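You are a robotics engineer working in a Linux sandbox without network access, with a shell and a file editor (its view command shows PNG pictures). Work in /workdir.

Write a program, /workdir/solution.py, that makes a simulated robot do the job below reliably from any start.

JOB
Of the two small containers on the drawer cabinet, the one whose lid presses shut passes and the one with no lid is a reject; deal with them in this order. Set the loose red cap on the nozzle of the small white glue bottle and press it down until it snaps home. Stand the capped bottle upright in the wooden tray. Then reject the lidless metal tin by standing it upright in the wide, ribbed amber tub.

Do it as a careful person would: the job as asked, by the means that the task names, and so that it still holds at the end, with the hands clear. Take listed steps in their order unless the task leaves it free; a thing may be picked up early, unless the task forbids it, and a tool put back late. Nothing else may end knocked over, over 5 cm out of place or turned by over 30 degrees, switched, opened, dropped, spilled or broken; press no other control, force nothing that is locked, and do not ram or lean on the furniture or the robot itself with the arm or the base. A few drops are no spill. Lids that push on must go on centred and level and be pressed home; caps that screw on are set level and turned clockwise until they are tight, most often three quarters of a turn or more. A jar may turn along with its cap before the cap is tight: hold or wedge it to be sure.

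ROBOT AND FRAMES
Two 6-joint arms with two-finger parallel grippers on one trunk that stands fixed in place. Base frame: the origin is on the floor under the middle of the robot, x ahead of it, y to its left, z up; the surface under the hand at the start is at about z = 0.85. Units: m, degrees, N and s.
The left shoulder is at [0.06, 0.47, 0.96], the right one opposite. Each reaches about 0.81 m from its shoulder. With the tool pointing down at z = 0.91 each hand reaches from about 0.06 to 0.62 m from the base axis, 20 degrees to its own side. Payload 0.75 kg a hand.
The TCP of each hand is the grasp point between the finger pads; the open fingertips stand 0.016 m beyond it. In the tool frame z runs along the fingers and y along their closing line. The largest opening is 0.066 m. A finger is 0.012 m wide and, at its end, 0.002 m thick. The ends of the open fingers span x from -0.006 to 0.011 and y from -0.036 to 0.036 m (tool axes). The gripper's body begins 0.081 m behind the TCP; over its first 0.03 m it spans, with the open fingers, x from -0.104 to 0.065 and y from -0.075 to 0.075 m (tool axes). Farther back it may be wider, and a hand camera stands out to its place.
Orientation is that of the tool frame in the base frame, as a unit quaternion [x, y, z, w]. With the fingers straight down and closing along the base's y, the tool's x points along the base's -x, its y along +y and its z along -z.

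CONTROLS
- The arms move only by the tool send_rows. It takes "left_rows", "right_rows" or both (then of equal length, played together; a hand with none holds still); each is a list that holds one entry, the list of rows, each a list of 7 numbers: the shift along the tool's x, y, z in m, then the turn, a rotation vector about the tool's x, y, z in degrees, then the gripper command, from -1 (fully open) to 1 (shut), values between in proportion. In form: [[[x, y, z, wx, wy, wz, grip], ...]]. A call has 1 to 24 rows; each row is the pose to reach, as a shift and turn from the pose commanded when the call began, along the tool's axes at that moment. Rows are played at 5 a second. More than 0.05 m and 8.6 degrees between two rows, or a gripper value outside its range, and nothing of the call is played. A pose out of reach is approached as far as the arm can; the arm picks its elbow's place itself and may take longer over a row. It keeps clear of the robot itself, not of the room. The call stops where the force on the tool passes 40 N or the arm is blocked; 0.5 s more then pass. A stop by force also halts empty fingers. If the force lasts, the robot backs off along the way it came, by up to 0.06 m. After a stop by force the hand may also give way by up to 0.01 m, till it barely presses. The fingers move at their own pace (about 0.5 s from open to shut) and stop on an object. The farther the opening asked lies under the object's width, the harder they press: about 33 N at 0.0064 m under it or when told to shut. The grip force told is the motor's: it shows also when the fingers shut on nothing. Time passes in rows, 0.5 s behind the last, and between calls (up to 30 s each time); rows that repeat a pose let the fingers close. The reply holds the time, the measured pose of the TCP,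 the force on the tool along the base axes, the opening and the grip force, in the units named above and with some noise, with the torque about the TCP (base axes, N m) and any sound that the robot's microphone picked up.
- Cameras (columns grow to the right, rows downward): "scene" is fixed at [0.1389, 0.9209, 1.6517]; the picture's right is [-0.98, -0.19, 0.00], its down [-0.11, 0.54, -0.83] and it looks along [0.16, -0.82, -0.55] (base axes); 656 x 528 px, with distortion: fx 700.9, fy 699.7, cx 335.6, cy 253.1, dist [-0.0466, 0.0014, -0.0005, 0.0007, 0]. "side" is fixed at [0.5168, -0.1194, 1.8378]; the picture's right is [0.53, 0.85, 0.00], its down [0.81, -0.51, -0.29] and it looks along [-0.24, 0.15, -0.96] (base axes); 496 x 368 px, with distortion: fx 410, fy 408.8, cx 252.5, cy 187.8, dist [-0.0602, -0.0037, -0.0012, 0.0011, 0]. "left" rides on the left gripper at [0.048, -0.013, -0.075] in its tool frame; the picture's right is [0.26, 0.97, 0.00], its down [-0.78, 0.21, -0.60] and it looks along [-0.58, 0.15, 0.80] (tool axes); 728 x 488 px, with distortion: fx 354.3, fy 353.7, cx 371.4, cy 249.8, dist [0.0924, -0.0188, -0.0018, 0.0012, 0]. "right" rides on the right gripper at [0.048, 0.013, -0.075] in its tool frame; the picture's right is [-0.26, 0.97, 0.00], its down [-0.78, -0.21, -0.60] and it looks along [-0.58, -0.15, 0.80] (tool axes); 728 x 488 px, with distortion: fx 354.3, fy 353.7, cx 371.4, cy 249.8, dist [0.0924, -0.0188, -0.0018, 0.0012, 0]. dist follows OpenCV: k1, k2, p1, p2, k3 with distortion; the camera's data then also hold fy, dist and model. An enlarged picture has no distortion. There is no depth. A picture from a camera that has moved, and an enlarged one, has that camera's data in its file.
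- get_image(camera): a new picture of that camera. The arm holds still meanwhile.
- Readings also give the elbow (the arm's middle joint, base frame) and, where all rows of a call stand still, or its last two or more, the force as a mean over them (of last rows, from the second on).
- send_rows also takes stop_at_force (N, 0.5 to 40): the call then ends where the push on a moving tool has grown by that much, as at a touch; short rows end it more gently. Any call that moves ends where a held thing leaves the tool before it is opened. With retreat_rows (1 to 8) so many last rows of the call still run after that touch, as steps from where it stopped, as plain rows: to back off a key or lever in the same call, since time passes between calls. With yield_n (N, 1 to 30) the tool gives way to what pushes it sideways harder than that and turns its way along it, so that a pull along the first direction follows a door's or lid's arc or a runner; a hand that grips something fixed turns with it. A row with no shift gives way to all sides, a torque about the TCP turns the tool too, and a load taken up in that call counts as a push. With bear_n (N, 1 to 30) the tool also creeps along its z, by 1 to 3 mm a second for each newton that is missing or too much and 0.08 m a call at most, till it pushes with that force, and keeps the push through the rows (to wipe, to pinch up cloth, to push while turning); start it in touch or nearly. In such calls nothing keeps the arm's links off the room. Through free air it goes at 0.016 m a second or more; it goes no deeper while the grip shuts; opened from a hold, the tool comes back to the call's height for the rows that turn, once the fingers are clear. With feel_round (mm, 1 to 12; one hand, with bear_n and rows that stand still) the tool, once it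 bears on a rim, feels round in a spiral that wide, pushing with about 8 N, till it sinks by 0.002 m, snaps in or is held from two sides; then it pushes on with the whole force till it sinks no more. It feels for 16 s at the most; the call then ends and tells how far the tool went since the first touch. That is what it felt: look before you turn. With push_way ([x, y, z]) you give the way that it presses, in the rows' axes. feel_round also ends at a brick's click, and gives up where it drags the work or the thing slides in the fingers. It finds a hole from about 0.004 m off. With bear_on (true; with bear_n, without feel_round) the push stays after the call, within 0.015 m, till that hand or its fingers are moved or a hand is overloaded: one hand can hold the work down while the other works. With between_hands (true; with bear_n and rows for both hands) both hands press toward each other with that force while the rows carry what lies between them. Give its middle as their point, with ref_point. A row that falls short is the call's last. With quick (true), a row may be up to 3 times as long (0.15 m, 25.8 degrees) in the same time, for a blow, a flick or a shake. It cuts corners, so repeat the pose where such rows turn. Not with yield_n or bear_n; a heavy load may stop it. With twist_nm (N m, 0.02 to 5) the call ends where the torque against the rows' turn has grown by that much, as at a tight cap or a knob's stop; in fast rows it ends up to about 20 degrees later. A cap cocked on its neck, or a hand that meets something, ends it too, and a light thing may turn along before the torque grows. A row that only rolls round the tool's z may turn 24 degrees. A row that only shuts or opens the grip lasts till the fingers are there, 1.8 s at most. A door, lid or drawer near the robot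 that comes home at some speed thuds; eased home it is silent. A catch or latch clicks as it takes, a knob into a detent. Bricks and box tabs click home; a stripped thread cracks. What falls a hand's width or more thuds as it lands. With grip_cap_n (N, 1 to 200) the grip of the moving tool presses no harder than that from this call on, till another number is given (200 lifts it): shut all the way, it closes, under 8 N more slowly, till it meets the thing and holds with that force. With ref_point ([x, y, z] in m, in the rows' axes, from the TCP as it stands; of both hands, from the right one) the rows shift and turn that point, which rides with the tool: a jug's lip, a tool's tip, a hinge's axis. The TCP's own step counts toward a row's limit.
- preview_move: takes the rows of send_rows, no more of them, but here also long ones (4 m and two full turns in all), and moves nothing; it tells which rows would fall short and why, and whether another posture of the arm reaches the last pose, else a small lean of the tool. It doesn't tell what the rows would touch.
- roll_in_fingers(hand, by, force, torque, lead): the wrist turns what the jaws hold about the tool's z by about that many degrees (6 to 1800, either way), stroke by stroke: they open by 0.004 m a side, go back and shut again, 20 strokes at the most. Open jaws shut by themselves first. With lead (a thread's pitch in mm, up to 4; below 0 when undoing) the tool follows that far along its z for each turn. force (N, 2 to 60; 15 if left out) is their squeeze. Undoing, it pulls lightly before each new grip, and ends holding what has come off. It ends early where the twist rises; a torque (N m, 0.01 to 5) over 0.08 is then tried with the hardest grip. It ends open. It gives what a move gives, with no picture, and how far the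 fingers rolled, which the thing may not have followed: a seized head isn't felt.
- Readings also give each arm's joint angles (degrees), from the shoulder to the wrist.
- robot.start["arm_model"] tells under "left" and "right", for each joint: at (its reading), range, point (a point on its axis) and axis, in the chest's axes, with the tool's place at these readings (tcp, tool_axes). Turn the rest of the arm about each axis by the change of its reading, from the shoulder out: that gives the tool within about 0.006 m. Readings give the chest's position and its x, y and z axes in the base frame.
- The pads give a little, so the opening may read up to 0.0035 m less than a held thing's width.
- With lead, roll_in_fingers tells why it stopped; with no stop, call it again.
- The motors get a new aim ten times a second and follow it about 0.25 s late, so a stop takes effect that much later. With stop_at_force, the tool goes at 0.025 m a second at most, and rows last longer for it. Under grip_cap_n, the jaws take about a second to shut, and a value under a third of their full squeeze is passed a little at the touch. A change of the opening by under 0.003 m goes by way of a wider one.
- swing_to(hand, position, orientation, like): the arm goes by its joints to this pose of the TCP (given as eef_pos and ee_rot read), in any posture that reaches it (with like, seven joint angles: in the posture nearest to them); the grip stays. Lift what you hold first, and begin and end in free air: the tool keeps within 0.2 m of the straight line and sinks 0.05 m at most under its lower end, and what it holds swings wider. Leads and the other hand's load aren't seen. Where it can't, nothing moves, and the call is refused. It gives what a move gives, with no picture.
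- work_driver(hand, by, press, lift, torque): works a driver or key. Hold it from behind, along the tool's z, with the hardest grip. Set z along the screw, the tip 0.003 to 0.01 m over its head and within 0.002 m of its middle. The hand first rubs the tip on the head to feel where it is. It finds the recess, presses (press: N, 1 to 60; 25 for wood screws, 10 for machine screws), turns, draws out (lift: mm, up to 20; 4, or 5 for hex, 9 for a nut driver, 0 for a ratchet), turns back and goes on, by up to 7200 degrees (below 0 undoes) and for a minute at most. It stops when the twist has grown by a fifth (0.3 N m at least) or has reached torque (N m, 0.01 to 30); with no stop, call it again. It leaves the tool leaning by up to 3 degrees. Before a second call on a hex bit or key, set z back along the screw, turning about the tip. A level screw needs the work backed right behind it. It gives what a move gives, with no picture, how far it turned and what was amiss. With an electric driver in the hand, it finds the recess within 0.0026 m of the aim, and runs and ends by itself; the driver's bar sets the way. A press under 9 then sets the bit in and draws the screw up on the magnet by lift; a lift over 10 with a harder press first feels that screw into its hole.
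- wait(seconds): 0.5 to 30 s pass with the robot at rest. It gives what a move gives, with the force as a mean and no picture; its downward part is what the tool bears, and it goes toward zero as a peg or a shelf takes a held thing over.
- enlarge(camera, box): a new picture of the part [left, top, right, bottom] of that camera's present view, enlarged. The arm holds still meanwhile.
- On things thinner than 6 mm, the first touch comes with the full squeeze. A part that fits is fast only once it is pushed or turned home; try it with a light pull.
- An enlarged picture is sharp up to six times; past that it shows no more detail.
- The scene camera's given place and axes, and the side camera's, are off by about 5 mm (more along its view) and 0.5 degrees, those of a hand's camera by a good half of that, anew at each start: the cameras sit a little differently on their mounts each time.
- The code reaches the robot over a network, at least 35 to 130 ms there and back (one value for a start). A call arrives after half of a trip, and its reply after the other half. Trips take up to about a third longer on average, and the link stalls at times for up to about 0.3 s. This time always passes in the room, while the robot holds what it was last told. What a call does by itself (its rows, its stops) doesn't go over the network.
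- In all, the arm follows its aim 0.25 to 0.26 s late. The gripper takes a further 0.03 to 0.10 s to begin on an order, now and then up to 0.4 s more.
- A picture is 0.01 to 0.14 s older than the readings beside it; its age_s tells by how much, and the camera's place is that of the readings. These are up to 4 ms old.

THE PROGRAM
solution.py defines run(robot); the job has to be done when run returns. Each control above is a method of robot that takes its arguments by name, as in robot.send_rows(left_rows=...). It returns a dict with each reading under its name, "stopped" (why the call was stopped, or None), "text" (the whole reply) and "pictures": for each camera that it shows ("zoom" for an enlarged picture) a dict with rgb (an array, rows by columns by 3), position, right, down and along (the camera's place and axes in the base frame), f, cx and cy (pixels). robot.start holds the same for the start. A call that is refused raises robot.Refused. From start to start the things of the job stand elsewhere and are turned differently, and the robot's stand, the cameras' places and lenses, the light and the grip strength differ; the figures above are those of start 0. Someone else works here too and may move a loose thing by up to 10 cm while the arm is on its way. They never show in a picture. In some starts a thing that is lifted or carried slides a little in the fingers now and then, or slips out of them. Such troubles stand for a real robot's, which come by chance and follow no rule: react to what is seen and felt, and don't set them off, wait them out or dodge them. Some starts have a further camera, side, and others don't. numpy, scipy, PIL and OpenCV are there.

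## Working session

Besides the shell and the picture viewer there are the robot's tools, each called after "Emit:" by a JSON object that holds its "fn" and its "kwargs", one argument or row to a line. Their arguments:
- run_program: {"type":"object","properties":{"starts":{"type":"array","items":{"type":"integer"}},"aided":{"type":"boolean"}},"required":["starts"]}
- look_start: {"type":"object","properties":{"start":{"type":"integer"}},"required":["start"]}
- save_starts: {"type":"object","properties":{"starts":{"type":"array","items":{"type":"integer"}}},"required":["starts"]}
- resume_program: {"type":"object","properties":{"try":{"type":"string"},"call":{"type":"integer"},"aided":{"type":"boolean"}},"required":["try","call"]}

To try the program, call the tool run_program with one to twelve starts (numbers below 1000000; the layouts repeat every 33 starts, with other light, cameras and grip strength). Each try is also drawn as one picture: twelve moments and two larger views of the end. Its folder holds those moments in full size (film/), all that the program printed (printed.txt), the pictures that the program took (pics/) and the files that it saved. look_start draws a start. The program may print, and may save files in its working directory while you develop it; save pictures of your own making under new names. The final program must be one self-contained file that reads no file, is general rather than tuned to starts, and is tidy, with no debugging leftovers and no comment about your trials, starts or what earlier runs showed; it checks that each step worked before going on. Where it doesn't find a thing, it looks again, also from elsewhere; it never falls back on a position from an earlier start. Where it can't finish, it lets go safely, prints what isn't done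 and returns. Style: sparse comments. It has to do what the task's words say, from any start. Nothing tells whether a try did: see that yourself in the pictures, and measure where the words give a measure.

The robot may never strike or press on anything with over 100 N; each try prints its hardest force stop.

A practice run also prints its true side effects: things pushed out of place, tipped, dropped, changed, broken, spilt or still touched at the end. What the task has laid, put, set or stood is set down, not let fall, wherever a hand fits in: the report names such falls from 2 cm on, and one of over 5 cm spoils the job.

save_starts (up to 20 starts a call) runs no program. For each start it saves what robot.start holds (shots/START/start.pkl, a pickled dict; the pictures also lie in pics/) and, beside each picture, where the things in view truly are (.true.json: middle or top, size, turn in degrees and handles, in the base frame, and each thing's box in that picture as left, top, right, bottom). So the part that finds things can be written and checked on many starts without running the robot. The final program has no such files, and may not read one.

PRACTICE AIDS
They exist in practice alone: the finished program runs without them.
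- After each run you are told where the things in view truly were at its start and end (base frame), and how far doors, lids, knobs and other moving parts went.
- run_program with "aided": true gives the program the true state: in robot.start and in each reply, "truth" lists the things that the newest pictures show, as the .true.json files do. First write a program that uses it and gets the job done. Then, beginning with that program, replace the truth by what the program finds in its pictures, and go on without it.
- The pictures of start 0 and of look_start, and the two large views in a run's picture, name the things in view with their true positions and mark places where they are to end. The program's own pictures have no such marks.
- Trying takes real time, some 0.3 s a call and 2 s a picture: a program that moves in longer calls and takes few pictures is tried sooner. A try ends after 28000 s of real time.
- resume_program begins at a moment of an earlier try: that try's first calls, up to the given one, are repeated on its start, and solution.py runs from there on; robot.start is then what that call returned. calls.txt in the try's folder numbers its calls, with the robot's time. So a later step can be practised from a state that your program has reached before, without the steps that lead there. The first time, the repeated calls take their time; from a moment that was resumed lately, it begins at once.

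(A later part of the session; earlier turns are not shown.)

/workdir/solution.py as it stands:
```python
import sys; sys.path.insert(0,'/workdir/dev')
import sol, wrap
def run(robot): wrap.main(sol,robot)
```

Emit:
{"fn": "run_program", "kwargs": {
  "starts": [132,133,134,135,136,137,138,139,140,141,142,143],
  "aided": true
}}

```text
start 132: the program ran to its end; ended at 269 s after 128 calls; force stops 0; side effects: none; picture: runs/037_start132/film.png
truly, at the start (base frame, m): labelled thin-glue bottle middle [0.306, 0.008, 0.902], turned -41.0 degrees; wooden tray top [0.435, -0.19, 0.858], turned 88.0 degrees; swab tin middle [0.33, 0.156, 0.9], turned 150.0 degrees; wax tub top [0.562, 0.107, 0.862], turned 56.0 degrees; nozzle cap middle [0.315, 0.05, 0.862], turned 90.0 degrees; wooden tray middle [0.435, -0.19, 0.875], turned 90.0 degrees; amber glue tub middle [0.562, 0.107, 0.907], turned 56.0 degrees; lid middle [0.48, 0.47, 1.033], turned -100.0 degrees; top abrasives cabinet drawer middle [0.471, -0.03, 0.719], slid to 0.0 (shut 0.0, open 0.385)
truly, at the end (base frame, m): labelled thin-glue bottle middle [0.436, -0.19, 0.91], turned -62.0 degrees; wooden tray top [0.435, -0.19, 0.858], turned 88.0 degrees; swab tin middle [0.565, 0.112, 0.912], turned 150.0 degrees; wax tub top [0.562, 0.107, 0.862], turned 56.0 degrees; nozzle cap middle [0.436, -0.19, 0.953], turned 79.0 degrees; wooden tray middle [0.435, -0.19, 0.875], turned 90.0 degrees; lid middle [0.48, 0.47, 1.033], turned -100.0 degrees; wood-glue bottle middle [0.48, 0.47, 0.944], turned -100.0 degrees
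truly, parts that move: top abrasives cabinet drawer slides from 0 (shut) to 385 (open) mm: 0 at the start, 0 to 0 on the way, 0 at the end; second abrasives cabinet drawer slides from 0 (shut) to 385 (open) mm: 0 at the start, 0 to 0 on the way, 0 at the end
[46] SOUND snap

start 133: the program ran to its end; ended at 281 s after 136 calls; force stops 0; side effects: none; picture: runs/037_start133/film.png
truly, at the start (base frame, m): labelled thin-glue bottle middle [0.346, 0.005, 0.902], turned 37.0 degrees; wooden tray top [0.534, -0.19, 0.858], turned 88.0 degrees; swab tin middle [0.413, 0.187, 0.9], turned -149.0 degrees; wax tub top [0.652, 0.137, 0.862], turned -167.0 degrees; nozzle cap middle [0.414, 0.05, 0.862], turned 90.0 degrees; lid middle [0.48, 0.47, 1.033], turned -100.0 degrees; wooden tray middle [0.534, -0.19, 0.875], turned 90.0 degrees; wood-glue bottle middle [0.48, 0.47, 0.944], turned -100.0 degrees; amber glue tub middle [0.652, 0.137, 0.907], turned -167.0 degrees; top abrasives cabinet drawer middle [0.471, -0.03, 0.719], slid to 0.0 (shut 0.0, open 0.385)
truly, at the end (base frame, m): labelled thin-glue bottle middle [0.536, -0.188, 0.91], turned 8.0 degrees; wooden tray top [0.534, -0.19, 0.858], turned 88.0 degrees; swab tin middle [0.646, 0.126, 0.912], turned -130.0 degrees; wax tub top [0.653, 0.136, 0.862], turned -167.0 degrees; lid middle [0.48, 0.47, 1.033], turned -100.0 degrees; nozzle cap middle [0.536, -0.188, 0.953], turned 81.0 degrees; wood-glue bottle middle [0.48, 0.47, 0.944], turned -100.0 degrees; wooden tray middle [0.534, -0.19, 0.875], turned 90.0 degrees
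truly, parts that move: top abrasives cabinet drawer slides from 0 (shut) to 385 (open) mm: 0 at the start, 0 to 0 on the way, 0 at the end; second abrasives cabinet drawer slides from 0 (shut) to 385 (open) mm: 0 at the start, 0 to 0 on the way, 0 at the end
[49] SOUND snap

start 134: the program ran to its end; ended at 203 s after 94 calls; force stops 0; side effects: none; picture: runs/037_start134/film.png
truly, at the start (base frame, m): labelled thin-glue bottle middle [0.463, -0.1, 0.902], turned 22.0 degrees; wooden tray top [0.414, -0.24, 0.858], turned 88.0 degrees; swab tin middle [0.346, 0.097, 0.9], turned 68.0 degrees; wax tub top [0.506, 0.078, 0.862], turned 88.0 degrees; nozzle cap middle [0.294, 0.0, 0.862], turned 90.0 degrees; wooden tray middle [0.414, -0.24, 0.875], turned 90.0 degrees; amber glue tub middle [0.506, 0.078, 0.907], turned 88.0 degrees; lid middle [0.48, 0.42, 1.033], turned -100.0 degrees; wood-glue bottle middle [0.48, 0.42, 0.944], turned -100.0 degrees; top abrasives cabinet drawer middle [0.471, -0.08, 0.719], slid to 0.0 (shut 0.0, open 0.385)
truly, at the end (base frame, m): labelled thin-glue bottle middle [0.419, -0.237, 0.91], turned 11.0 degrees; wooden tray top [0.414, -0.24, 0.858], turned 88.0 degrees; swab tin middle [0.499, 0.068, 0.912], turned 87.0 degrees; wax tub top [0.506, 0.077, 0.862], turned 88.0 degrees; nozzle cap middle [0.419, -0.237, 0.953], turned 59.0 degrees; wooden tray middle [0.414, -0.24, 0.875], turned 90.0 degrees; lid middle [0.48, 0.42, 1.033], turned -100.0 degrees; wood-glue bottle middle [0.48, 0.42, 0.944], turned -100.0 degrees; amber glue tub middle [0.506, 0.077, 0.907], turned 88.0 degrees
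truly, parts that move: top abrasives cabinet drawer slides from 0 (shut) to 385 (open) mm: 0 at the start, 0 to 0 on the way, 0 at the end; second abrasives cabinet drawer slides from 0 (shut) to 385 (open) mm: 0 at the start, 0 to 0 on the way, 0 at the end
[40] SOUND snap

start 135: the program ran to its end; ended at 203 s after 95 calls; force stops 0; side effects: none; picture: runs/037_start135/film.png
truly, at the start (base frame, m): labelled thin-glue bottle middle [0.465, -0.032, 0.902], turned 42.0 degrees; wooden tray top [0.427, -0.19, 0.858], turned 88.0 degrees; swab tin middle [0.312, 0.154, 0.9], turned 20.0 degrees; wax tub top [0.538, 0.137, 0.862], turned 155.0 degrees; nozzle cap middle [0.307, 0.05, 0.862], turned 90.0 degrees; wooden tray middle [0.427, -0.19, 0.875], turned 90.0 degrees; amber glue tub middle [0.538, 0.137, 0.907], turned 155.0 degrees; lid middle [0.48, 0.47, 1.033], turned -100.0 degrees; top abrasives cabinet drawer middle [0.471, -0.03, 0.719], slid to 0.0 (shut 0.0, open 0.385)
truly, at the end (base frame, m): labelled thin-glue bottle middle [0.43, -0.188, 0.91], turned 32.0 degrees; wooden tray top [0.427, -0.19, 0.858], turned 88.0 degrees; swab tin middle [0.552, 0.146, 0.912], turned 31.0 degrees; wax tub top [0.539, 0.136, 0.862], turned 155.0 degrees; nozzle cap middle [0.43, -0.188, 0.953], turned 69.0 degrees; wooden tray middle [0.427, -0.19, 0.875], turned 90.0 degrees; lid middle [0.48, 0.47, 1.033], turned -100.0 degrees; wood-glue bottle middle [0.48, 0.47, 0.944], turned -100.0 degrees
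truly, parts that move: top abrasives cabinet drawer slides from 0 (shut) to 385 (open) mm: 0 at the start, 0 to 0 on the way, 0 at the end; second abrasives cabinet drawer slides from 0 (shut) to 385 (open) mm: 0 at the start, 0 to 0 on the way, 0 at the end
[40] SOUND snap

start 136: the program ran to its end; ended at 215 s after 110 calls; force stops 0; side effects: none; picture: runs/037_start136/film.png
truly, at the start (base frame, m): labelled thin-glue bottle middle [0.362, -0.048, 0.902], turned -74.0 degrees; wooden tray top [0.544, -0.29, 0.858], turned 88.0 degrees; swab tin middle [0.316, 0.073, 0.9], turned -92.0 degrees; wax tub top [0.55, 0.05, 0.862], turned 91.0 degrees; nozzle cap middle [0.424, -0.05, 0.862], turned 90.0 degrees; lid middle [0.48, 0.37, 1.033], turned -100.0 degrees; amber glue tub middle [0.55, 0.05, 0.907], turned 91.0 degrees; wood-glue bottle middle [0.48, 0.37, 0.944], turned -100.0 degrees; wooden tray middle [0.544, -0.29, 0.875], turned 90.0 degrees; top abrasives cabinet drawer middle [0.471, -0.13, 0.719], slid to 0.0 (shut 0.0, open 0.385)
truly, at the end (base frame, m): labelled thin-glue bottle middle [0.545, -0.289, 0.91], turned -104.0 degrees; wooden tray top [0.544, -0.29, 0.858], turned 88.0 degrees; swab tin middle [0.554, 0.079, 0.912], turned -86.0 degrees; wax tub top [0.55, 0.05, 0.862], turned 91.0 degrees; lid middle [0.48, 0.37, 1.033], turned -100.0 degrees; wood-glue bottle middle [0.48, 0.37, 0.944], turned -100.0 degrees; nozzle cap middle [0.545, -0.289, 0.953], turned 10.0 degrees
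truly, parts that move: top abrasives cabinet drawer slides from 0 (shut) to 385 (open) mm: 0 at the start, 0 to 0 on the way, 0 at the end; second abrasives cabinet drawer slides from 0 (shut) to 385 (open) mm: 0 at the start, 0 to 0 on the way, 0 at the end
[48] SOUND snap

start 137: the program ran to its end; ended at 247 s after 113 calls; force stops 0; side effects: none; picture: runs/037_start137/film.png
truly, at the start (base frame, m): labelled thin-glue bottle middle [0.495, -0.096, 0.902], turned -3.0 degrees; wooden tray top [0.439, -0.24, 0.858], turned 88.0 degrees; swab tin middle [0.311, 0.109, 0.9], turned -139.0 degrees; wax tub top [0.513, 0.044, 0.862], turned -175.0 degrees; nozzle cap middle [0.319, 0.0, 0.862], turned 90.0 degrees; wooden tray middle [0.439, -0.24, 0.875], turned 90.0 degrees; amber glue tub middle [0.513, 0.044, 0.907], turned -175.0 degrees; lid middle [0.48, 0.42, 1.033], turned -100.0 degrees; wood-glue bottle middle [0.48, 0.42, 0.944], turned -100.0 degrees; top abrasives cabinet drawer middle [0.471, -0.08, 0.719], slid to 0.0 (shut 0.0, open 0.385)
truly, at the end (base frame, m): labelled thin-glue bottle middle [0.442, -0.237, 0.91], turned -13.0 degrees; wooden tray top [0.439, -0.24, 0.858], turned 88.0 degrees; swab tin middle [0.495, 0.042, 0.912], turned -119.0 degrees; wax tub top [0.513, 0.044, 0.862], turned -175.0 degrees; nozzle cap middle [0.442, -0.237, 0.953], turned 59.0 degrees; wooden tray middle [0.439, -0.24, 0.875], turned 90.0 degrees; lid middle [0.48, 0.42, 1.033], turned -100.0 degrees; wood-glue bottle middle [0.48, 0.42, 0.944], turned -100.0 degrees
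truly, parts that move: top abrasives cabinet drawer slides from 0 (shut) to 385 (open) mm: 0 at the start, 0 to 0 on the way, 0 at the end; second abrasives cabinet drawer slides from 0 (shut) to 385 (open) mm: 0 at the start, 0 to 0 on the way, 0 at the end
[40] SOUND snap
[71] Trouble: the tin has been moved

start 138: the program ran to its end; ended at 286 s after 133 calls; force stops 0; side effects: none; picture: runs/037_start138/film.png
truly, at the start (base frame, m): labelled thin-glue bottle middle [0.46, 0.107, 0.902], turned -11.0 degrees; wooden tray top [0.53, -0.119, 0.858], turned 88.0 degrees; swab tin middle [0.408, 0.227, 0.9], turned 104.0 degrees; wax tub top [0.623, 0.109, 0.862], turned 96.0 degrees; nozzle cap middle [0.41, 0.121, 0.862], turned 90.0 degrees; lid middle [0.53, 0.47, 1.033], turned -100.0 degrees; wood-glue bottle middle [0.53, 0.47, 0.944], turned -100.0 degrees; wooden tray middle [0.53, -0.119, 0.875], turned 90.0 degrees; amber glue tub middle [0.623, 0.109, 0.907], turned 96.0 degrees
truly, at the end (base frame, m): labelled thin-glue bottle middle [0.532, -0.117, 0.91], turned -30.0 degrees; wooden tray top [0.53, -0.119, 0.858], turned 88.0 degrees; swab tin middle [0.618, 0.094, 0.912], turned 105.0 degrees; wax tub top [0.624, 0.109, 0.862], turned 96.0 degrees; nozzle cap middle [0.532, -0.117, 0.953], turned 11.0 degrees; lid middle [0.53, 0.47, 1.033], turned -100.0 degrees
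truly, parts that move: top abrasives cabinet drawer slides from 0 (shut) to 385 (open) mm: 0 at the start, 0 to 0 on the way, 0 at the end; second abrasives cabinet drawer slides from 0 (shut) to 385 (open) mm: 0 at the start, 0 to 0 on the way, 0 at the end
[45] SOUND snap

start 139: the program ran to its end; ended at 247 s after 114 calls; force stops 0; side effects: none; picture: runs/037_start139/film.png
truly, at the start (base frame, m): labelled thin-glue bottle middle [0.487, -0.097, 0.902], turned 87.0 degrees; wooden tray top [0.535, -0.24, 0.858], turned 88.0 degrees; swab tin middle [0.445, 0.098, 0.9], turned 129.0 degrees; wax tub top [0.673, 0.077, 0.862], turned -131.0 degrees; nozzle cap middle [0.415, 0.0, 0.862], turned 90.0 degrees; wooden tray middle [0.535, -0.24, 0.875], turned 90.0 degrees; lid middle [0.48, 0.42, 1.033], turned -100.0 degrees; wood-glue bottle middle [0.48, 0.42, 0.944], turned -100.0 degrees; amber glue tub middle [0.673, 0.077, 0.907], turned -131.0 degrees; top abrasives cabinet drawer middle [0.471, -0.08, 0.719], slid to 0.0 (shut 0.0, open 0.385)
truly, at the end (base frame, m): labelled thin-glue bottle middle [0.536, -0.239, 0.91], turned 77.0 degrees; wooden tray top [0.535, -0.24, 0.858], turned 88.0 degrees; swab tin middle [0.657, 0.072, 0.912], turned 131.0 degrees; wax tub top [0.673, 0.077, 0.862], turned -131.0 degrees; lid middle [0.48, 0.42, 1.033], turned -100.0 degrees; nozzle cap middle [0.536, -0.239, 0.953], turned 70.0 degrees; wood-glue bottle middle [0.48, 0.42, 0.944], turned -100.0 degrees
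truly, parts that move: top abrasives cabinet drawer slides from 0 (shut) to 385 (open) mm: 0 at the start, 0 to 0 on the way, 0 at the end; second abrasives cabinet drawer slides from 0 (shut) to 385 (open) mm: 0 at the start, 0 to 0 on the way, 0 at the end
[53] SOUND snap

start 140: the program ran to its end; ended at 212 s after 96 calls; force stops 0; side effects: none; picture: runs/037_start140/film.png
truly, at the start (base frame, m): labelled thin-glue bottle middle [0.306, -0.184, 0.902], turned -31.0 degrees; wooden tray top [0.446, -0.24, 0.858], turned 88.0 degrees; swab tin middle [0.313, 0.083, 0.9], turned 85.0 degrees; wax tub top [0.508, 0.064, 0.862], turned -16.0 degrees; nozzle cap middle [0.326, 0.0, 0.862], turned 90.0 degrees; wooden tray middle [0.446, -0.24, 0.875], turned 90.0 degrees; amber glue tub middle [0.508, 0.064, 0.907], turned -16.0 degrees; teaspoon middle [0.646, -0.33, 0.857], turned 90.0 degrees; lid middle [0.48, 0.42, 1.033], turned -100.0 degrees; wood-glue bottle middle [0.48, 0.42, 0.944], turned -100.0 degrees
truly, at the end (base frame, m): labelled thin-glue bottle middle [0.442, -0.247, 0.91], turned -50.0 degrees; wooden tray top [0.446, -0.24, 0.858], turned 88.0 degrees; swab tin middle [0.509, 0.05, 0.912], turned 104.0 degrees; wax tub top [0.509, 0.063, 0.862], turned -16.0 degrees; nozzle cap middle [0.442, -0.247, 0.953], turned 51.0 degrees; lid middle [0.48, 0.42, 1.033], turned -100.0 degrees; wooden tray middle [0.446, -0.24, 0.875], turned 90.0 degrees; wood-glue bottle middle [0.48, 0.42, 0.944], turned -100.0 degrees; amber glue tub middle [0.509, 0.063, 0.907], turned -16.0 degrees
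truly, parts that move: top abrasives cabinet drawer slides from 0 (shut) to 385 (open) mm: 0 at the start, 0 to 0 on the way, 0 at the end; second abrasives cabinet drawer slides from 0 (shut) to 385 (open) mm: 0 at the start, 0 to 0 on the way, 0 at the end
[41] SOUND snap

start 141: the program ran to its end; ended at 248 s after 121 calls; force stops 0; side effects: none; picture: runs/037_start141/film.png
truly, at the start (base frame, m): labelled thin-glue bottle middle [0.392, 0.11, 0.902], turned 14.0 degrees; wooden tray top [0.48, -0.201, 0.858], turned 88.0 degrees; swab tin middle [0.314, 0.151, 0.9], turned 11.0 degrees; wax tub top [0.538, 0.13, 0.862], turned -5.0 degrees; lid middle [0.48, 0.42, 1.033], turned -100.0 degrees; nozzle cap middle [0.36, 0.039, 0.862], turned 90.0 degrees; wood-glue bottle middle [0.48, 0.42, 0.944], turned -100.0 degrees; amber glue tub middle [0.538, 0.13, 0.907], turned -5.0 degrees; wooden tray middle [0.48, -0.201, 0.875], turned 90.0 degrees; top abrasives cabinet drawer middle [0.471, -0.08, 0.719], slid to 0.0 (shut 0.0, open 0.385)
truly, at the end (base frame, m): labelled thin-glue bottle middle [0.481, -0.199, 0.91], turned -16.0 degrees; wooden tray top [0.48, -0.201, 0.858], turned 88.0 degrees; swab tin middle [0.554, 0.138, 0.912], turned 23.0 degrees; wax tub top [0.539, 0.13, 0.862], turned -5.0 degrees; nozzle cap middle [0.481, -0.199, 0.953], turned 59.0 degrees; lid middle [0.48, 0.42, 1.033], turned -100.0 degrees; wooden tray middle [0.48, -0.201, 0.875], turned 90.0 degrees; wood-glue bottle middle [0.48, 0.42, 0.944], turned -100.0 degrees
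truly, parts that move: top abrasives cabinet drawer slides from 0 (shut) to 385 (open) mm: 0 at the start, 0 to 0 on the way, 0 at the end; second abrasives cabinet drawer slides from 0 (shut) to 385 (open) mm: 0 at the start, 0 to 0 on the way, 0 at the end
[52] SOUND snap
[83] Trouble: the tin has been moved

start 142: the program ran to its end; ended at 211 s after 99 calls; force stops 0; side effects: none; picture: runs/037_start142/film.png
truly, at the start (base frame, m): labelled thin-glue bottle middle [0.367, -0.056, 0.902], turned -69.0 degrees; wooden tray top [0.53, -0.251, 0.858], turned 88.0 degrees; swab tin middle [0.403, 0.12, 0.9], turned 95.0 degrees; wax tub top [0.583, 0.066, 0.862], turned 15.0 degrees; nozzle cap middle [0.41, -0.011, 0.862], turned 90.0 degrees; amber glue tub middle [0.583, 0.066, 0.907], turned 15.0 degrees; wooden tray middle [0.53, -0.251, 0.875], turned 90.0 degrees; lid middle [0.53, 0.37, 1.033], turned -100.0 degrees; wood-glue bottle middle [0.53, 0.37, 0.944], turned -100.0 degrees
truly, at the end (base frame, m): labelled thin-glue bottle middle [0.531, -0.25, 0.91], turned -99.0 degrees; wooden tray top [0.53, -0.251, 0.858], turned 88.0 degrees; swab tin middle [0.58, 0.058, 0.912], turned 106.0 degrees; wax tub top [0.584, 0.065, 0.862], turned 15.0 degrees; lid middle [0.53, 0.37, 1.033], turned -100.0 degrees; nozzle cap middle [0.531, -0.25, 0.953], turned 79.0 degrees; wood-glue bottle middle [0.53, 0.37, 0.944], turned -100.0 degrees; wooden tray middle [0.53, -0.251, 0.875], turned 90.0 degrees
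truly, parts that move: top abrasives cabinet drawer slides from 0 (shut) to 385 (open) mm: 0 at the start, 0 to 0 on the way, 0 at the end; second abrasives cabinet drawer slides from 0 (shut) to 385 (open) mm: 0 at the start, 0 to 0 on the way, 0 at the end
[44] SOUND snap

start 143: the program ran to its end; ended at 226 s after 101 calls; force stops 0; side effects: none; picture: runs/037_start143/film.png
truly, at the start (base frame, m): labelled thin-glue bottle middle [0.438, 0.088, 0.902], turned 109.0 degrees; wooden tray top [0.48, -0.218, 0.858], turned 88.0 degrees; swab tin middle [0.357, 0.118, 0.9], turned 142.0 degrees; wax tub top [0.603, 0.011, 0.862], turned 98.0 degrees; lid middle [0.48, 0.37, 1.033], turned -100.0 degrees; nozzle cap middle [0.36, 0.022, 0.862], turned 90.0 degrees; wood-glue bottle middle [0.48, 0.37, 0.944], turned -100.0 degrees; wooden tray middle [0.48, -0.218, 0.875], turned 90.0 degrees; amber glue tub middle [0.603, 0.011, 0.907], turned 98.0 degrees; top abrasives cabinet drawer middle [0.471, -0.13, 0.719], slid to 0.0 (shut 0.0, open 0.385)
truly, at the end (base frame, m): labelled thin-glue bottle middle [0.482, -0.214, 0.91], turned 79.0 degrees; wooden tray top [0.48, -0.218, 0.858], turned 88.0 degrees; swab tin middle [0.593, 0.009, 0.912], turned 158.0 degrees; wax tub top [0.603, 0.011, 0.862], turned 98.0 degrees; lid middle [0.48, 0.37, 1.033], turned -100.0 degrees; nozzle cap middle [0.482, -0.214, 0.953], turned 56.0 degrees; wood-glue bottle middle [0.48, 0.37, 0.944], turned -100.0 degrees; wooden tray middle [0.48, -0.218, 0.875], turned 90.0 degrees
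truly, parts that move: top abrasives cabinet drawer slides from 0 (shut) to 385 (open) mm: 0 at the start, 0 to 0 on the way, 0 at the end; second abrasives cabinet drawer slides from 0 (shut) to 385 (open) mm: 0 at the start, 0 to 0 on the way, 0 at the end
[46] SOUND snap
```

```bash
cd /workdir; python dev/audit.py 037; cat dev/final.py; cp -r src src_old6
```

```text
037_start132 129 | moved | tilt tin8 | err | low 5
037_start133 137 | moved | tilt tin8 | err | low 1
037_start134 95 | moved | tilt | err | low 1
037_start135 96 | moved | tilt | err | low 2
037_start136 111 | moved | tilt tin17 | err bottle10 | low 1
037_start137 114 | moved tin@62-63:71 | tilt tin15 | err | low 6 the tin has been moved locate tin
037_start138 134 | moved | tilt tin8 | err | low 0
037_start139 115 | moved | tilt tin6 | err | low 1
037_start140 97 | moved | tilt tin6 | err tub10 tin9 bottle9 cap9 | low 1
037_start141 122 | moved tin@74-75:75 | tilt tin4 | err | low 3 the tin has been moved locate tin
037_start142 100 | moved | tilt tin9 | err | low 0
037_start143 102 | moved tin@93-94:3 | tilt tin19 | err | low 3 locate tin
"""build the self-contained solution.py (dev hooks stripped)"""
import glob,re,sys
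s=''.join(open(f).read() for f in sorted(glob.glob('/workdir/src/[a-z]_*.py')))
s=re.sub(r'\n    def (trace|note)\(self, \*a\):\n        pass\n','',s)
s=re.sub(r'\n *(self\.)?(rig\.)?(trace|note)\(.*','',s)
compile(s,'solution.py','exec')
open(sys.argv[1] if len(sys.argv)>1 else '/workdir/solution.py','w').write(s)
print(len(s.splitlines()),'lines')
```

Emit:
{"fn": "run_program", "kwargs": {
  "starts": [144,145,146,147,148,149,150,151,152,153,154,170],
  "aided": true
}}

```text
start 144: the program ran to its end; ended at 259 s after 120 calls; force stops 0; side effects: none; picture: runs/038_start144/film.png
truly, at the start (base frame, m): labelled thin-glue bottle middle [0.324, -0.072, 0.902], turned -36.0 degrees; wooden tray top [0.524, -0.24, 0.858], turned 88.0 degrees; swab tin middle [0.303, 0.131, 0.9], turned 15.0 degrees; wax tub top [0.545, 0.007, 0.862], turned 179.0 degrees; nozzle cap middle [0.404, 0.0, 0.862], turned 90.0 degrees; wooden tray middle [0.524, -0.24, 0.875], turned 90.0 degrees; amber glue tub middle [0.545, 0.007, 0.907], turned 179.0 degrees; lid middle [0.48, 0.42, 1.033], turned -100.0 degrees; top abrasives cabinet drawer middle [0.471, -0.08, 0.719], slid to 0.0 (shut 0.0, open 0.385); wood-glue bottle middle [0.48, 0.42, 0.944], turned -100.0 degrees
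truly, at the end (base frame, m): labelled thin-glue bottle middle [0.527, -0.241, 0.91], turned -66.0 degrees; wooden tray top [0.524, -0.24, 0.858], turned 88.0 degrees; swab tin middle [0.526, -0.003, 0.912], turned 35.0 degrees; wax tub top [0.545, 0.007, 0.862], turned 179.0 degrees; lid middle [0.48, 0.42, 1.033], turned -100.0 degrees; nozzle cap middle [0.527, -0.241, 0.953], turned 89.0 degrees; wood-glue bottle middle [0.48, 0.42, 0.944], turned -100.0 degrees; wooden tray middle [0.524, -0.24, 0.875], turned 90.0 degrees
truly, parts that move: top abrasives cabinet drawer slides from 0 (shut) to 385 (open) mm: 0 at the start, 0 to 0 on the way, 0 at the end; second abrasives cabinet drawer slides from 0 (shut) to 385 (open) mm: 0 at the start, 0 to 0 on the way, 0 at the end
[44] SOUND snap
[75] Trouble: the tin is not where it was

start 145: the program ran to its end; ended at 223 s after 101 calls; force stops 0; side effects: none; picture: runs/038_start145/film.png
truly, at the start (base frame, m): labelled thin-glue bottle middle [0.31, 0.054, 0.902], turned 38.0 degrees; wooden tray top [0.48, -0.201, 0.858], turned 88.0 degrees; swab tin middle [0.317, 0.141, 0.9], turned -1.0 degrees; wax tub top [0.517, 0.088, 0.862], turned -129.0 degrees; nozzle cap middle [0.36, 0.039, 0.862], turned 90.0 degrees; amber glue tub middle [0.517, 0.088, 0.907], turned -129.0 degrees; lid middle [0.48, 0.42, 1.033], turned -100.0 degrees; wooden tray middle [0.48, -0.201, 0.875], turned 90.0 degrees; wood-glue bottle middle [0.48, 0.42, 0.944], turned -100.0 degrees; top abrasives cabinet drawer middle [0.471, -0.08, 0.719], slid to 0.0 (shut 0.0, open 0.385)
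truly, at the end (base frame, m): labelled thin-glue bottle middle [0.482, -0.198, 0.91], turned 8.0 degrees; wooden tray top [0.48, -0.201, 0.858], turned 88.0 degrees; swab tin middle [0.536, 0.09, 0.912], turned 0.0 degrees; wax tub top [0.517, 0.088, 0.862], turned -129.0 degrees; nozzle cap middle [0.482, -0.198, 0.953], turned 30.0 degrees; lid middle [0.48, 0.42, 1.033], turned -100.0 degrees; wooden tray middle [0.48, -0.201, 0.875], turned 90.0 degrees; wood-glue bottle middle [0.48, 0.42, 0.944], turned -100.0 degrees; amber glue tub middle [0.517, 0.088, 0.907], turned -129.0 degrees
truly, parts that move: top abrasives cabinet drawer slides from 0 (shut) to 385 (open) mm: 0 at the start, 0 to 0 on the way, 0 at the end; second abrasives cabinet drawer slides from 0 (shut) to 385 (open) mm: 0 at the start, 0 to 0 on the way, 0 at the end
[45] SOUND snap

start 146: the program ran to its end; ended at 215 s after 108 calls; force stops 0; side effects: none; picture: runs/038_start146/film.png
truly, at the start (base frame, m): labelled thin-glue bottle middle [0.577, 0.04, 0.902], turned -136.0 degrees; wooden tray top [0.53, -0.137, 0.858], turned 88.0 degrees; swab tin middle [0.377, 0.207, 0.9], turned -50.0 degrees; wax tub top [0.56, 0.191, 0.862], turned -92.0 degrees; nozzle cap middle [0.41, 0.103, 0.862], turned 90.0 degrees; amber glue tub middle [0.56, 0.191, 0.907], turned -92.0 degrees; wooden tray middle [0.53, -0.137, 0.875], turned 90.0 degrees; lid middle [0.53, 0.47, 1.033], turned -100.0 degrees; wood-glue bottle middle [0.53, 0.47, 0.944], turned -100.0 degrees
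truly, at the end (base frame, m): labelled thin-glue bottle middle [0.502, -0.109, 0.91], turned -177.0 degrees; wooden tray top [0.53, -0.137, 0.858], turned 88.0 degrees; swab tin middle [0.554, 0.183, 0.912], turned -39.0 degrees; wax tub top [0.561, 0.19, 0.862], turned -92.0 degrees; nozzle cap middle [0.502, -0.109, 0.953], turned 20.0 degrees; lid middle [0.53, 0.47, 1.033], turned -100.0 degrees
truly, parts that move: top abrasives cabinet drawer slides from 0 (shut) to 385 (open) mm: 0 at the start, 0 to 0 on the way, 0 at the end; second abrasives cabinet drawer slides from 0 (shut) to 385 (open) mm: 0 at the start, 0 to 0 on the way, 0 at the end
[50] SOUND snap

start 147: the program ran to its end; ended at 200 s after 98 calls; force stops 0; side effects: none; picture: runs/038_start147/film.png
truly, at the start (base frame, m): labelled thin-glue bottle middle [0.37, -0.089, 0.902], turned 34.0 degrees; wooden tray top [0.417, -0.24, 0.858], turned 88.0 degrees; swab tin middle [0.305, 0.155, 0.9], turned -109.0 degrees; wax tub top [0.547, 0.061, 0.862], turned -65.0 degrees; wooden tray middle [0.417, -0.24, 0.875], turned 90.0 degrees; nozzle cap middle [0.297, 0.0, 0.862], turned 90.0 degrees; amber glue tub middle [0.547, 0.061, 0.907], turned -65.0 degrees; lid middle [0.48, 0.42, 1.033], turned -100.0 degrees; teaspoon middle [0.617, -0.33, 0.857], turned 90.0 degrees; top abrasives cabinet drawer middle [0.471, -0.08, 0.719], slid to 0.0 (shut 0.0, open 0.385); wood-glue bottle middle [0.48, 0.42, 0.944], turned -100.0 degrees
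truly, at the end (base frame, m): labelled thin-glue bottle middle [0.42, -0.239, 0.91], turned 14.0 degrees; wooden tray top [0.417, -0.24, 0.858], turned 88.0 degrees; swab tin middle [0.55, 0.078, 0.912], turned -105.0 degrees; wax tub top [0.547, 0.061, 0.862], turned -65.0 degrees; nozzle cap middle [0.42, -0.239, 0.953], turned 60.0 degrees; wooden tray middle [0.417, -0.24, 0.875], turned 90.0 degrees; lid middle [0.48, 0.42, 1.033], turned -100.0 degrees; wood-glue bottle middle [0.48, 0.42, 0.944], turned -100.0 degrees
truly, parts that move: top abrasives cabinet drawer slides from 0 (shut) to 385 (open) mm: 0 at the start, 0 to 0 on the way, 0 at the end; second abrasives cabinet drawer slides from 0 (shut) to 385 (open) mm: 0 at the start, 0 to 0 on the way, 0 at the end
[40] SOUND snap

start 148: the program ran to its end; ended at 211 s after 104 calls; force stops 0; side effects: none; picture: runs/038_start148/film.png
truly, at the start (base frame, m): labelled thin-glue bottle middle [0.422, -0.07, 0.902], turned 24.0 degrees; wooden tray top [0.592, -0.19, 0.858], turned 88.0 degrees; swab tin middle [0.4, 0.172, 0.9], turned 4.0 degrees; wax tub top [0.668, 0.154, 0.862], turned 141.0 degrees; nozzle cap middle [0.472, 0.05, 0.862], turned 90.0 degrees; wooden tray middle [0.592, -0.19, 0.875], turned 90.0 degrees; lid middle [0.53, 0.47, 1.033], turned -100.0 degrees
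truly, at the end (base frame, m): labelled thin-glue bottle middle [0.593, -0.19, 0.91], turned 4.0 degrees; wooden tray top [0.592, -0.19, 0.858], turned 88.0 degrees; swab tin middle [0.672, 0.184, 0.912], turned 18.0 degrees; wax tub top [0.669, 0.154, 0.862], turned 141.0 degrees; lid middle [0.53, 0.47, 1.033], turned -100.0 degrees
truly, parts that move: top abrasives cabinet drawer slides from 0 (shut) to 385 (open) mm: 0 at the start, 0 to 0 on the way, 0 at the end; second abrasives cabinet drawer slides from 0 (shut) to 385 (open) mm: 0 at the start, 0 to 0 on the way, 0 at the end
[47] SOUND snap

start 149: the program ran to its end; ended at 272 s after 133 calls; force stops 0; side effects: none; picture: runs/038_start149/film.png
truly, at the start (base frame, m): labelled thin-glue bottle middle [0.446, -0.074, 0.902], turned -108.0 degrees; wooden tray top [0.532, -0.24, 0.858], turned 88.0 degrees; swab tin middle [0.439, 0.117, 0.9], turned -141.0 degrees; wax tub top [0.644, 0.035, 0.862], turned 140.0 degrees; nozzle cap middle [0.412, 0.0, 0.862], turned 90.0 degrees; lid middle [0.48, 0.42, 1.033], turned -100.0 degrees; wooden tray middle [0.532, -0.24, 0.875], turned 90.0 degrees; wood-glue bottle middle [0.48, 0.42, 0.944], turned -100.0 degrees; amber glue tub middle [0.644, 0.035, 0.907], turned 140.0 degrees
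truly, at the end (base frame, m): labelled thin-glue bottle middle [0.535, -0.238, 0.91], turned -128.0 degrees; wooden tray top [0.532, -0.24, 0.858], turned 88.0 degrees; swab tin middle [0.629, 0.052, 0.912], turned -83.0 degrees; wax tub top [0.645, 0.034, 0.862], turned 141.0 degrees; wood-glue bottle middle [0.48, 0.42, 0.944], turned -100.0 degrees; nozzle cap middle [0.535, -0.238, 0.953], turned 30.0 degrees; wooden tray middle [0.532, -0.24, 0.875], turned 90.0 degrees
truly, parts that move: top abrasives cabinet drawer slides from 0 (shut) to 385 (open) mm: 0 at the start, 0 to 0 on the way, 0 at the end; second abrasives cabinet drawer slides from 0 (shut) to 385 (open) mm: 0 at the start, 0 to 0 on the way, 0 at the end
[42] SOUND snap
[78] STOPPED stopped in row 11 (left hand): the held thing left the tool; the commanded pose is now the measured one
[79] Trouble: stopped in row 11 (left hand): the held thing left the tool; the commanded pose is now the measured one

start 150: the program ran to its end; ended at 219 s after 100 calls; force stops 0; side effects: none; picture: runs/038_start150/film.png
truly, at the start (base frame, m): labelled thin-glue bottle middle [0.432, -0.124, 0.902], turned 8.0 degrees; wooden tray top [0.56, -0.29, 0.858], turned 88.0 degrees; swab tin middle [0.407, 0.113, 0.9], turned -125.0 degrees; wax tub top [0.65, 0.069, 0.862], turned -77.0 degrees; nozzle cap middle [0.44, -0.05, 0.862], turned 90.0 degrees; lid middle [0.48, 0.37, 1.033], turned -100.0 degrees; wood-glue bottle middle [0.48, 0.37, 0.944], turned -100.0 degrees; wooden tray middle [0.56, -0.29, 0.875], turned 90.0 degrees; amber glue tub middle [0.65, 0.069, 0.907], turned -77.0 degrees; top abrasives cabinet drawer middle [0.471, -0.13, 0.719], slid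 to 0.0 (shut 0.0, open 0.385)
truly, at the end (base frame, m): labelled thin-glue bottle middle [0.562, -0.29, 0.91], turned -13.0 degrees; wooden tray top [0.56, -0.29, 0.858], turned 88.0 degrees; swab tin middle [0.634, 0.067, 0.912], turned -122.0 degrees; wax tub top [0.65, 0.069, 0.862], turned -77.0 degrees; wood-glue bottle middle [0.48, 0.37, 0.944], turned -100.0 degrees; nozzle cap middle [0.562, -0.29, 0.953], turned 49.0 degrees
truly, parts that move: top abrasives cabinet drawer slides from 0 (shut) to 385 (open) mm: 0 at the start, 0 to 0 on the way, 0 at the end; second abrasives cabinet drawer slides from 0 (shut) to 385 (open) mm: 0 at the start, 0 to 0 on the way, 0 at the end
[44] SOUND snap

start 151: the program ran to its end; ended at 255 s after 126 calls; force stops 0; side effects: none; picture: runs/038_start151/film.png
truly, at the start (base frame, m): labelled thin-glue bottle middle [0.365, -0.028, 0.902], turned -53.0 degrees; wooden tray top [0.546, -0.19, 0.858], turned 88.0 degrees; swab tin middle [0.373, 0.195, 0.9], turned -36.0 degrees; wax tub top [0.64, 0.16, 0.862], turned -164.0 degrees; nozzle cap middle [0.426, 0.05, 0.862], turned 90.0 degrees; lid middle [0.48, 0.47, 1.033], turned -100.0 degrees; wood-glue bottle middle [0.48, 0.47, 0.944], turned -100.0 degrees; wooden tray middle [0.546, -0.19, 0.875], turned 90.0 degrees; amber glue tub middle [0.64, 0.16, 0.907], turned -164.0 degrees; top abrasives cabinet drawer middle [0.471, -0.03, 0.719], slid to 0.0 (shut 0.0, open 0.385)
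truly, at the end (base frame, m): labelled thin-glue bottle middle [0.548, -0.188, 0.91], turned -83.0 degrees; wooden tray top [0.546, -0.19, 0.858], turned 88.0 degrees; swab tin middle [0.634, 0.147, 0.912], turned -8.0 degrees; wax tub top [0.64, 0.16, 0.862], turned -164.0 degrees; lid middle [0.48, 0.47, 1.033], turned -100.0 degrees; nozzle cap middle [0.548, -0.188, 0.953], turned 50.0 degrees; wood-glue bottle middle [0.48, 0.47, 0.944], turned -100.0 degrees
truly, parts that move: top abrasives cabinet drawer slides from 0 (shut) to 385 (open) mm: 0 at the start, 0 to 0 on the way, 0 at the end; second abrasives cabinet drawer slides from 0 (shut) to 385 (open) mm: 0 at the start, 0 to 0 on the way, 0 at the end
[43] SOUND snap

start 152: the program ran to its end; ended at 205 s after 97 calls; force stops 0; side effects: none; picture: runs/038_start152/film.png
truly, at the start (base frame, m): labelled thin-glue bottle middle [0.495, -0.078, 0.902], turned -136.0 degrees; wooden tray top [0.431, -0.24, 0.858], turned 88.0 degrees; swab tin middle [0.369, 0.162, 0.9], turned -174.0 degrees; wax tub top [0.563, 0.095, 0.862], turned -161.0 degrees; nozzle cap middle [0.311, 0.0, 0.862], turned 90.0 degrees; wooden tray middle [0.431, -0.24, 0.875], turned 90.0 degrees; amber glue tub middle [0.563, 0.095, 0.907], turned -161.0 degrees; lid middle [0.48, 0.42, 1.033], turned -100.0 degrees; wood-glue bottle middle [0.48, 0.42, 0.944], turned -100.0 degrees; top abrasives cabinet drawer middle [0.471, -0.08, 0.719], slid to 0.0 (shut 0.0, open 0.385)
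truly, at the end (base frame, m): labelled thin-glue bottle middle [0.436, -0.238, 0.91], turned -146.0 degrees; wooden tray top [0.431, -0.24, 0.858], turned 88.0 degrees; swab tin middle [0.577, 0.101, 0.912], turned -176.0 degrees; wax tub top [0.563, 0.095, 0.862], turned -161.0 degrees; nozzle cap middle [0.436, -0.238, 0.953], turned 59.0 degrees; wooden tray middle [0.431, -0.24, 0.875], turned 90.0 degrees; lid middle [0.48, 0.42, 1.033], turned -100.0 degrees; wood-glue bottle middle [0.48, 0.42, 0.944], turned -100.0 degrees
truly, parts that move: top abrasives cabinet drawer slides from 0 (shut) to 385 (open) mm: 0 at the start, 0 to 0 on the way, 0 at the end; second abrasives cabinet drawer slides from 0 (shut) to 385 (open) mm: 0 at the start, 0 to 0 on the way, 0 at the end
[43] SOUND snap

start 153: the program ran to its end; ended at 248 s after 115 calls; force stops 0; side effects: none; picture: runs/038_start153/film.png
truly, at the start (base frame, m): labelled thin-glue bottle middle [0.446, -0.116, 0.902], turned -72.0 degrees; wooden tray top [0.417, -0.29, 0.858], turned 88.0 degrees; swab tin middle [0.302, 0.091, 0.9], turned 176.0 degrees; wax tub top [0.478, 0.065, 0.862], turned -68.0 degrees; nozzle cap middle [0.297, -0.05, 0.862], turned 90.0 degrees; amber glue tub middle [0.478, 0.065, 0.907], turned -68.0 degrees; wooden tray middle [0.417, -0.29, 0.875], turned 90.0 degrees; lid middle [0.48, 0.37, 1.033], turned -100.0 degrees; wood-glue bottle middle [0.48, 0.37, 0.944], turned -100.0 degrees; top abrasives cabinet drawer middle [0.471, -0.13, 0.719], slid to 0.0 (shut 0.0, open 0.385); teaspoon middle [0.617, -0.38, 0.857], turned 90.0 degrees
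truly, at the end (base frame, m): labelled thin-glue bottle middle [0.419, -0.288, 0.91], turned -82.0 degrees; wooden tray top [0.417, -0.29, 0.858], turned 88.0 degrees; swab tin middle [0.49, 0.063, 0.912], turned 171.0 degrees; wax tub top [0.479, 0.064, 0.862], turned -68.0 degrees; nozzle cap middle [0.419, -0.288, 0.953], turned 59.0 degrees; wooden tray middle [0.417, -0.29, 0.875], turned 90.0 degrees; wood-glue bottle middle [0.48, 0.37, 0.944], turned -100.0 degrees; amber glue tub middle [0.479, 0.064, 0.907], turned -68.0 degrees
truly, parts that move: top abrasives cabinet drawer slides from 0 (shut) to 385 (open) mm: 0 at the start, 0 to 0 on the way, 0 at the end; second abrasives cabinet drawer slides from 0 (shut) to 385 (open) mm: 0 at the start, 0 to 0 on the way, 0 at the end
[41] SOUND snap
[71] Trouble: the tin is not where it was

start 154: the program ran to its end; ended at 205 s after 97 calls; force stops 0; side effects: none; picture: runs/038_start154/film.png
truly, at the start (base frame, m): labelled thin-glue bottle middle [0.365, -0.181, 0.902], turned -105.0 degrees; wooden tray top [0.524, -0.34, 0.858], turned 88.0 degrees; swab tin middle [0.348, 0.081, 0.9], turned 92.0 degrees; wax tub top [0.565, -0.022, 0.862], turned -96.0 degrees; lid middle [0.48, 0.32, 1.033], turned -100.0 degrees; wood-glue bottle middle [0.48, 0.32, 0.944], turned -100.0 degrees; nozzle cap middle [0.404, -0.1, 0.862], turned 90.0 degrees; hand brush middle [0.38, 0.65, 0.889], turned 95.0 degrees; clean swab middle [0.591, 0.466, 0.854], turned 90.0 degrees; clean swab middle [0.6, 0.501, 0.854], turned 90.0 degrees; wooden tray middle [0.524, -0.34, 0.875], turned 90.0 degrees; amber glue tub middle [0.565, -0.022, 0.907], turned -96.0 degrees; top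 abrasives cabinet drawer middle [0.471, -0.18, 0.719], slid to 0.0 (shut 0.0, open 0.385); dustpan middle [0.62, 0.72, 0.882], turned 90.0 degrees
truly, at the end (base frame, m): labelled thin-glue bottle middle [0.526, -0.34, 0.91], turned -125.0 degrees; wooden tray top [0.524, -0.34, 0.858], turned 88.0 degrees; swab tin middle [0.557, -0.012, 0.912], turned 64.0 degrees; wax tub top [0.565, -0.022, 0.862], turned -96.0 degrees; lid middle [0.48, 0.32, 1.033], turned -100.0 degrees; wood-glue bottle middle [0.48, 0.32, 0.944], turned -100.0 degrees; nozzle cap middle [0.526, -0.34, 0.953], turned 71.0 degrees; wooden tray middle [0.524, -0.34, 0.875], turned 90.0 degrees
truly, parts that move: top abrasives cabinet drawer slides from 0 (shut) to 385 (open) mm: 0 at the start, 0 to 0 on the way, 0 at the end; second abrasives cabinet drawer slides from 0 (shut) to 385 (open) mm: 0 at the start, 0 to 0 on the way, 0 at the end
[42] SOUND snap

start 170: the program ran to its end; ended at 242 s after 111 calls; force stops 0; side effects: none; picture: runs/038_start170/film.png
truly, at the start (base frame, m): labelled thin-glue bottle middle [0.495, -0.096, 0.902], turned -3.0 degrees; wooden tray top [0.439, -0.24, 0.858], turned 88.0 degrees; swab tin middle [0.311, 0.109, 0.9], turned -139.0 degrees; wax tub top [0.513, 0.044, 0.862], turned -175.0 degrees; nozzle cap middle [0.319, 0.0, 0.862], turned 90.0 degrees; amber glue tub middle [0.513, 0.044, 0.907], turned -175.0 degrees; wooden tray middle [0.439, -0.24, 0.875], turned 90.0 degrees; lid middle [0.48, 0.42, 1.033], turned -100.0 degrees; wood-glue bottle middle [0.48, 0.42, 0.944], turned -100.0 degrees; top abrasives cabinet drawer middle [0.471, -0.08, 0.719], slid to 0.0 (shut 0.0, open 0.385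)
truly, at the end (base frame, m): labelled thin-glue bottle middle [0.442, -0.237, 0.91], turned -13.0 degrees; wooden tray top [0.439, -0.24, 0.858], turned 88.0 degrees; swab tin middle [0.506, 0.044, 0.912], turned -122.0 degrees; wax tub top [0.513, 0.044, 0.862], turned -175.0 degrees; nozzle cap middle [0.442, -0.237, 0.953], turned 56.0 degrees; wooden tray middle [0.439, -0.24, 0.875], turned 90.0 degrees; lid middle [0.48, 0.42, 1.033], turned -100.0 degrees; wood-glue bottle middle [0.48, 0.42, 0.944], turned -100.0 degrees
truly, parts that move: top abrasives cabinet drawer slides from 0 (shut) to 385 (open) mm: 0 at the start, 0 to 0 on the way, 0 at the end; second abrasives cabinet drawer slides from 0 (shut) to 385 (open) mm: 0 at the start, 0 to 0 on the way, 0 at the end
[43] SOUND snap
[73] Trouble: the tin has been moved
```

```bash
cd /workdir; python dev/audit.py 038; python dev/final.py /workdir/dev/fallback_038.py; grep -n "^\[" runs/038_start149/log.txt | sed -n '/pick tin/,$p' | cut -c1-170 | head -40
```

```text
038_start144 121 | moved tin@71-72:55 | tilt tin7 | err | low 3 the tin is not where it was locate tin
038_start145 102 | moved | tilt tin5 | err tin11 | low 4
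038_start146 109 | moved | tilt bottle9 cap9 | err | low 5
038_start147 99 | moved | tilt tin12 | err | low 1
038_start148 105 | moved | tilt tin8 | err | low 2
038_start149 134 | moved | tilt tin9 | err | low 9 stopped in row 11 (left hand): the held thing left the tool; the commanded pose is now the measured one locate tin
038_start150 101 | moved | tilt tin6 | err | low 0
038_start151 127 | moved | tilt tin8 | err | low 0
038_start152 98 | moved | tilt tin8 | err | low 0
038_start153 116 | moved tin@67-68:70 | tilt tin9 | err | low 9 the tin is not where it was locate tin
038_start154 98 | moved | tilt tin7 | err tray10 | low 0
038_start170 112 | moved tin@65-66:64 | tilt tin11 | err | low 4 the tin has been moved locate tin
1917 lines
90:[60] >> pick tin t=41
102:[75] grip 0.0047 0.0055 30.6
104:[77] << pick tin None tub[-1.   3.1  0.5] tray[-0.1  4.2 -0.1] tin[-2.2  4.8  1.7] bottle[-0.7  3.8  1.7]
105:[77] >> set_down tin t=51
106:[77] way_to -0.0047
107:[78] STOPPED stopped in row 11 (left hand): the held thing left the tool; the commanded pose is now the measured one
108:[79] Trouble: stopped in row 11 (left hand): the held thing left the tool; the commanded pose is now the measured one
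109:[79] >> recover  t=52
110:[81] << recover  None tub[-1.   3.1  0.5] tray[-0.1  4.2 -0.1] bottle[-0.7  3.8  1.7]
111:[81] >> locate tin t=52
118:[84] >> inspect tin t=68
127:[88] end [-0.  0.  1.] 0.6512 0.5735 797.8
128:[88] << inspect tin True tub[-1.5  2.9  0.5] tray[-0.5  4.2 -0.1] tin[-2.1  1.9  0. ] bottle[-1.2  3.7  1.7]
129:[88] << locate tin True tub[-1.5  2.9  0.5] tray[-0.5  4.2 -0.1] tin[-2.1  1.9  0. ] bottle[-1.2  3.7  1.7]
130:[88] choose tin -0.0115 left 50.0 [ 29.5  19.7  98.   48.4  20.7 -59.7]
131:[88] >> pick tin t=79
145:[107] grip 0.0038 0.0055 31.2
147:[109] << pick tin None tub[-1.4  2.6  0.6] tray[-0.8  4.1 -0.1] tin[-2.8  5.   1. ] bottle[-1.2  3.5  1.7]
148:[109] >> set_down tin t=88
149:[109] way_to -0.0046
153:[115] way_to -0.0087
157:[119] way_to -0.0091
160:[124] down 0.002 [ 2.2 -0.4  2.5] [ 4.2 -3.2 -0.1]
161:[124] >> release tin t=91
162:[126] << release tin None tub[-2.4  3.4  0.6] tray[-0.8  4.  -0.1] tin[-3.8  4.6  0. ] bottle[-1.2  3.4  1.7]
163:[126] << set_down tin None tub[-2.4  3.4  0.6] tray[-0.8  4.  -0.1] tin[-3.8  4.6  0. ] bottle[-1.2  3.4  1.7]
```

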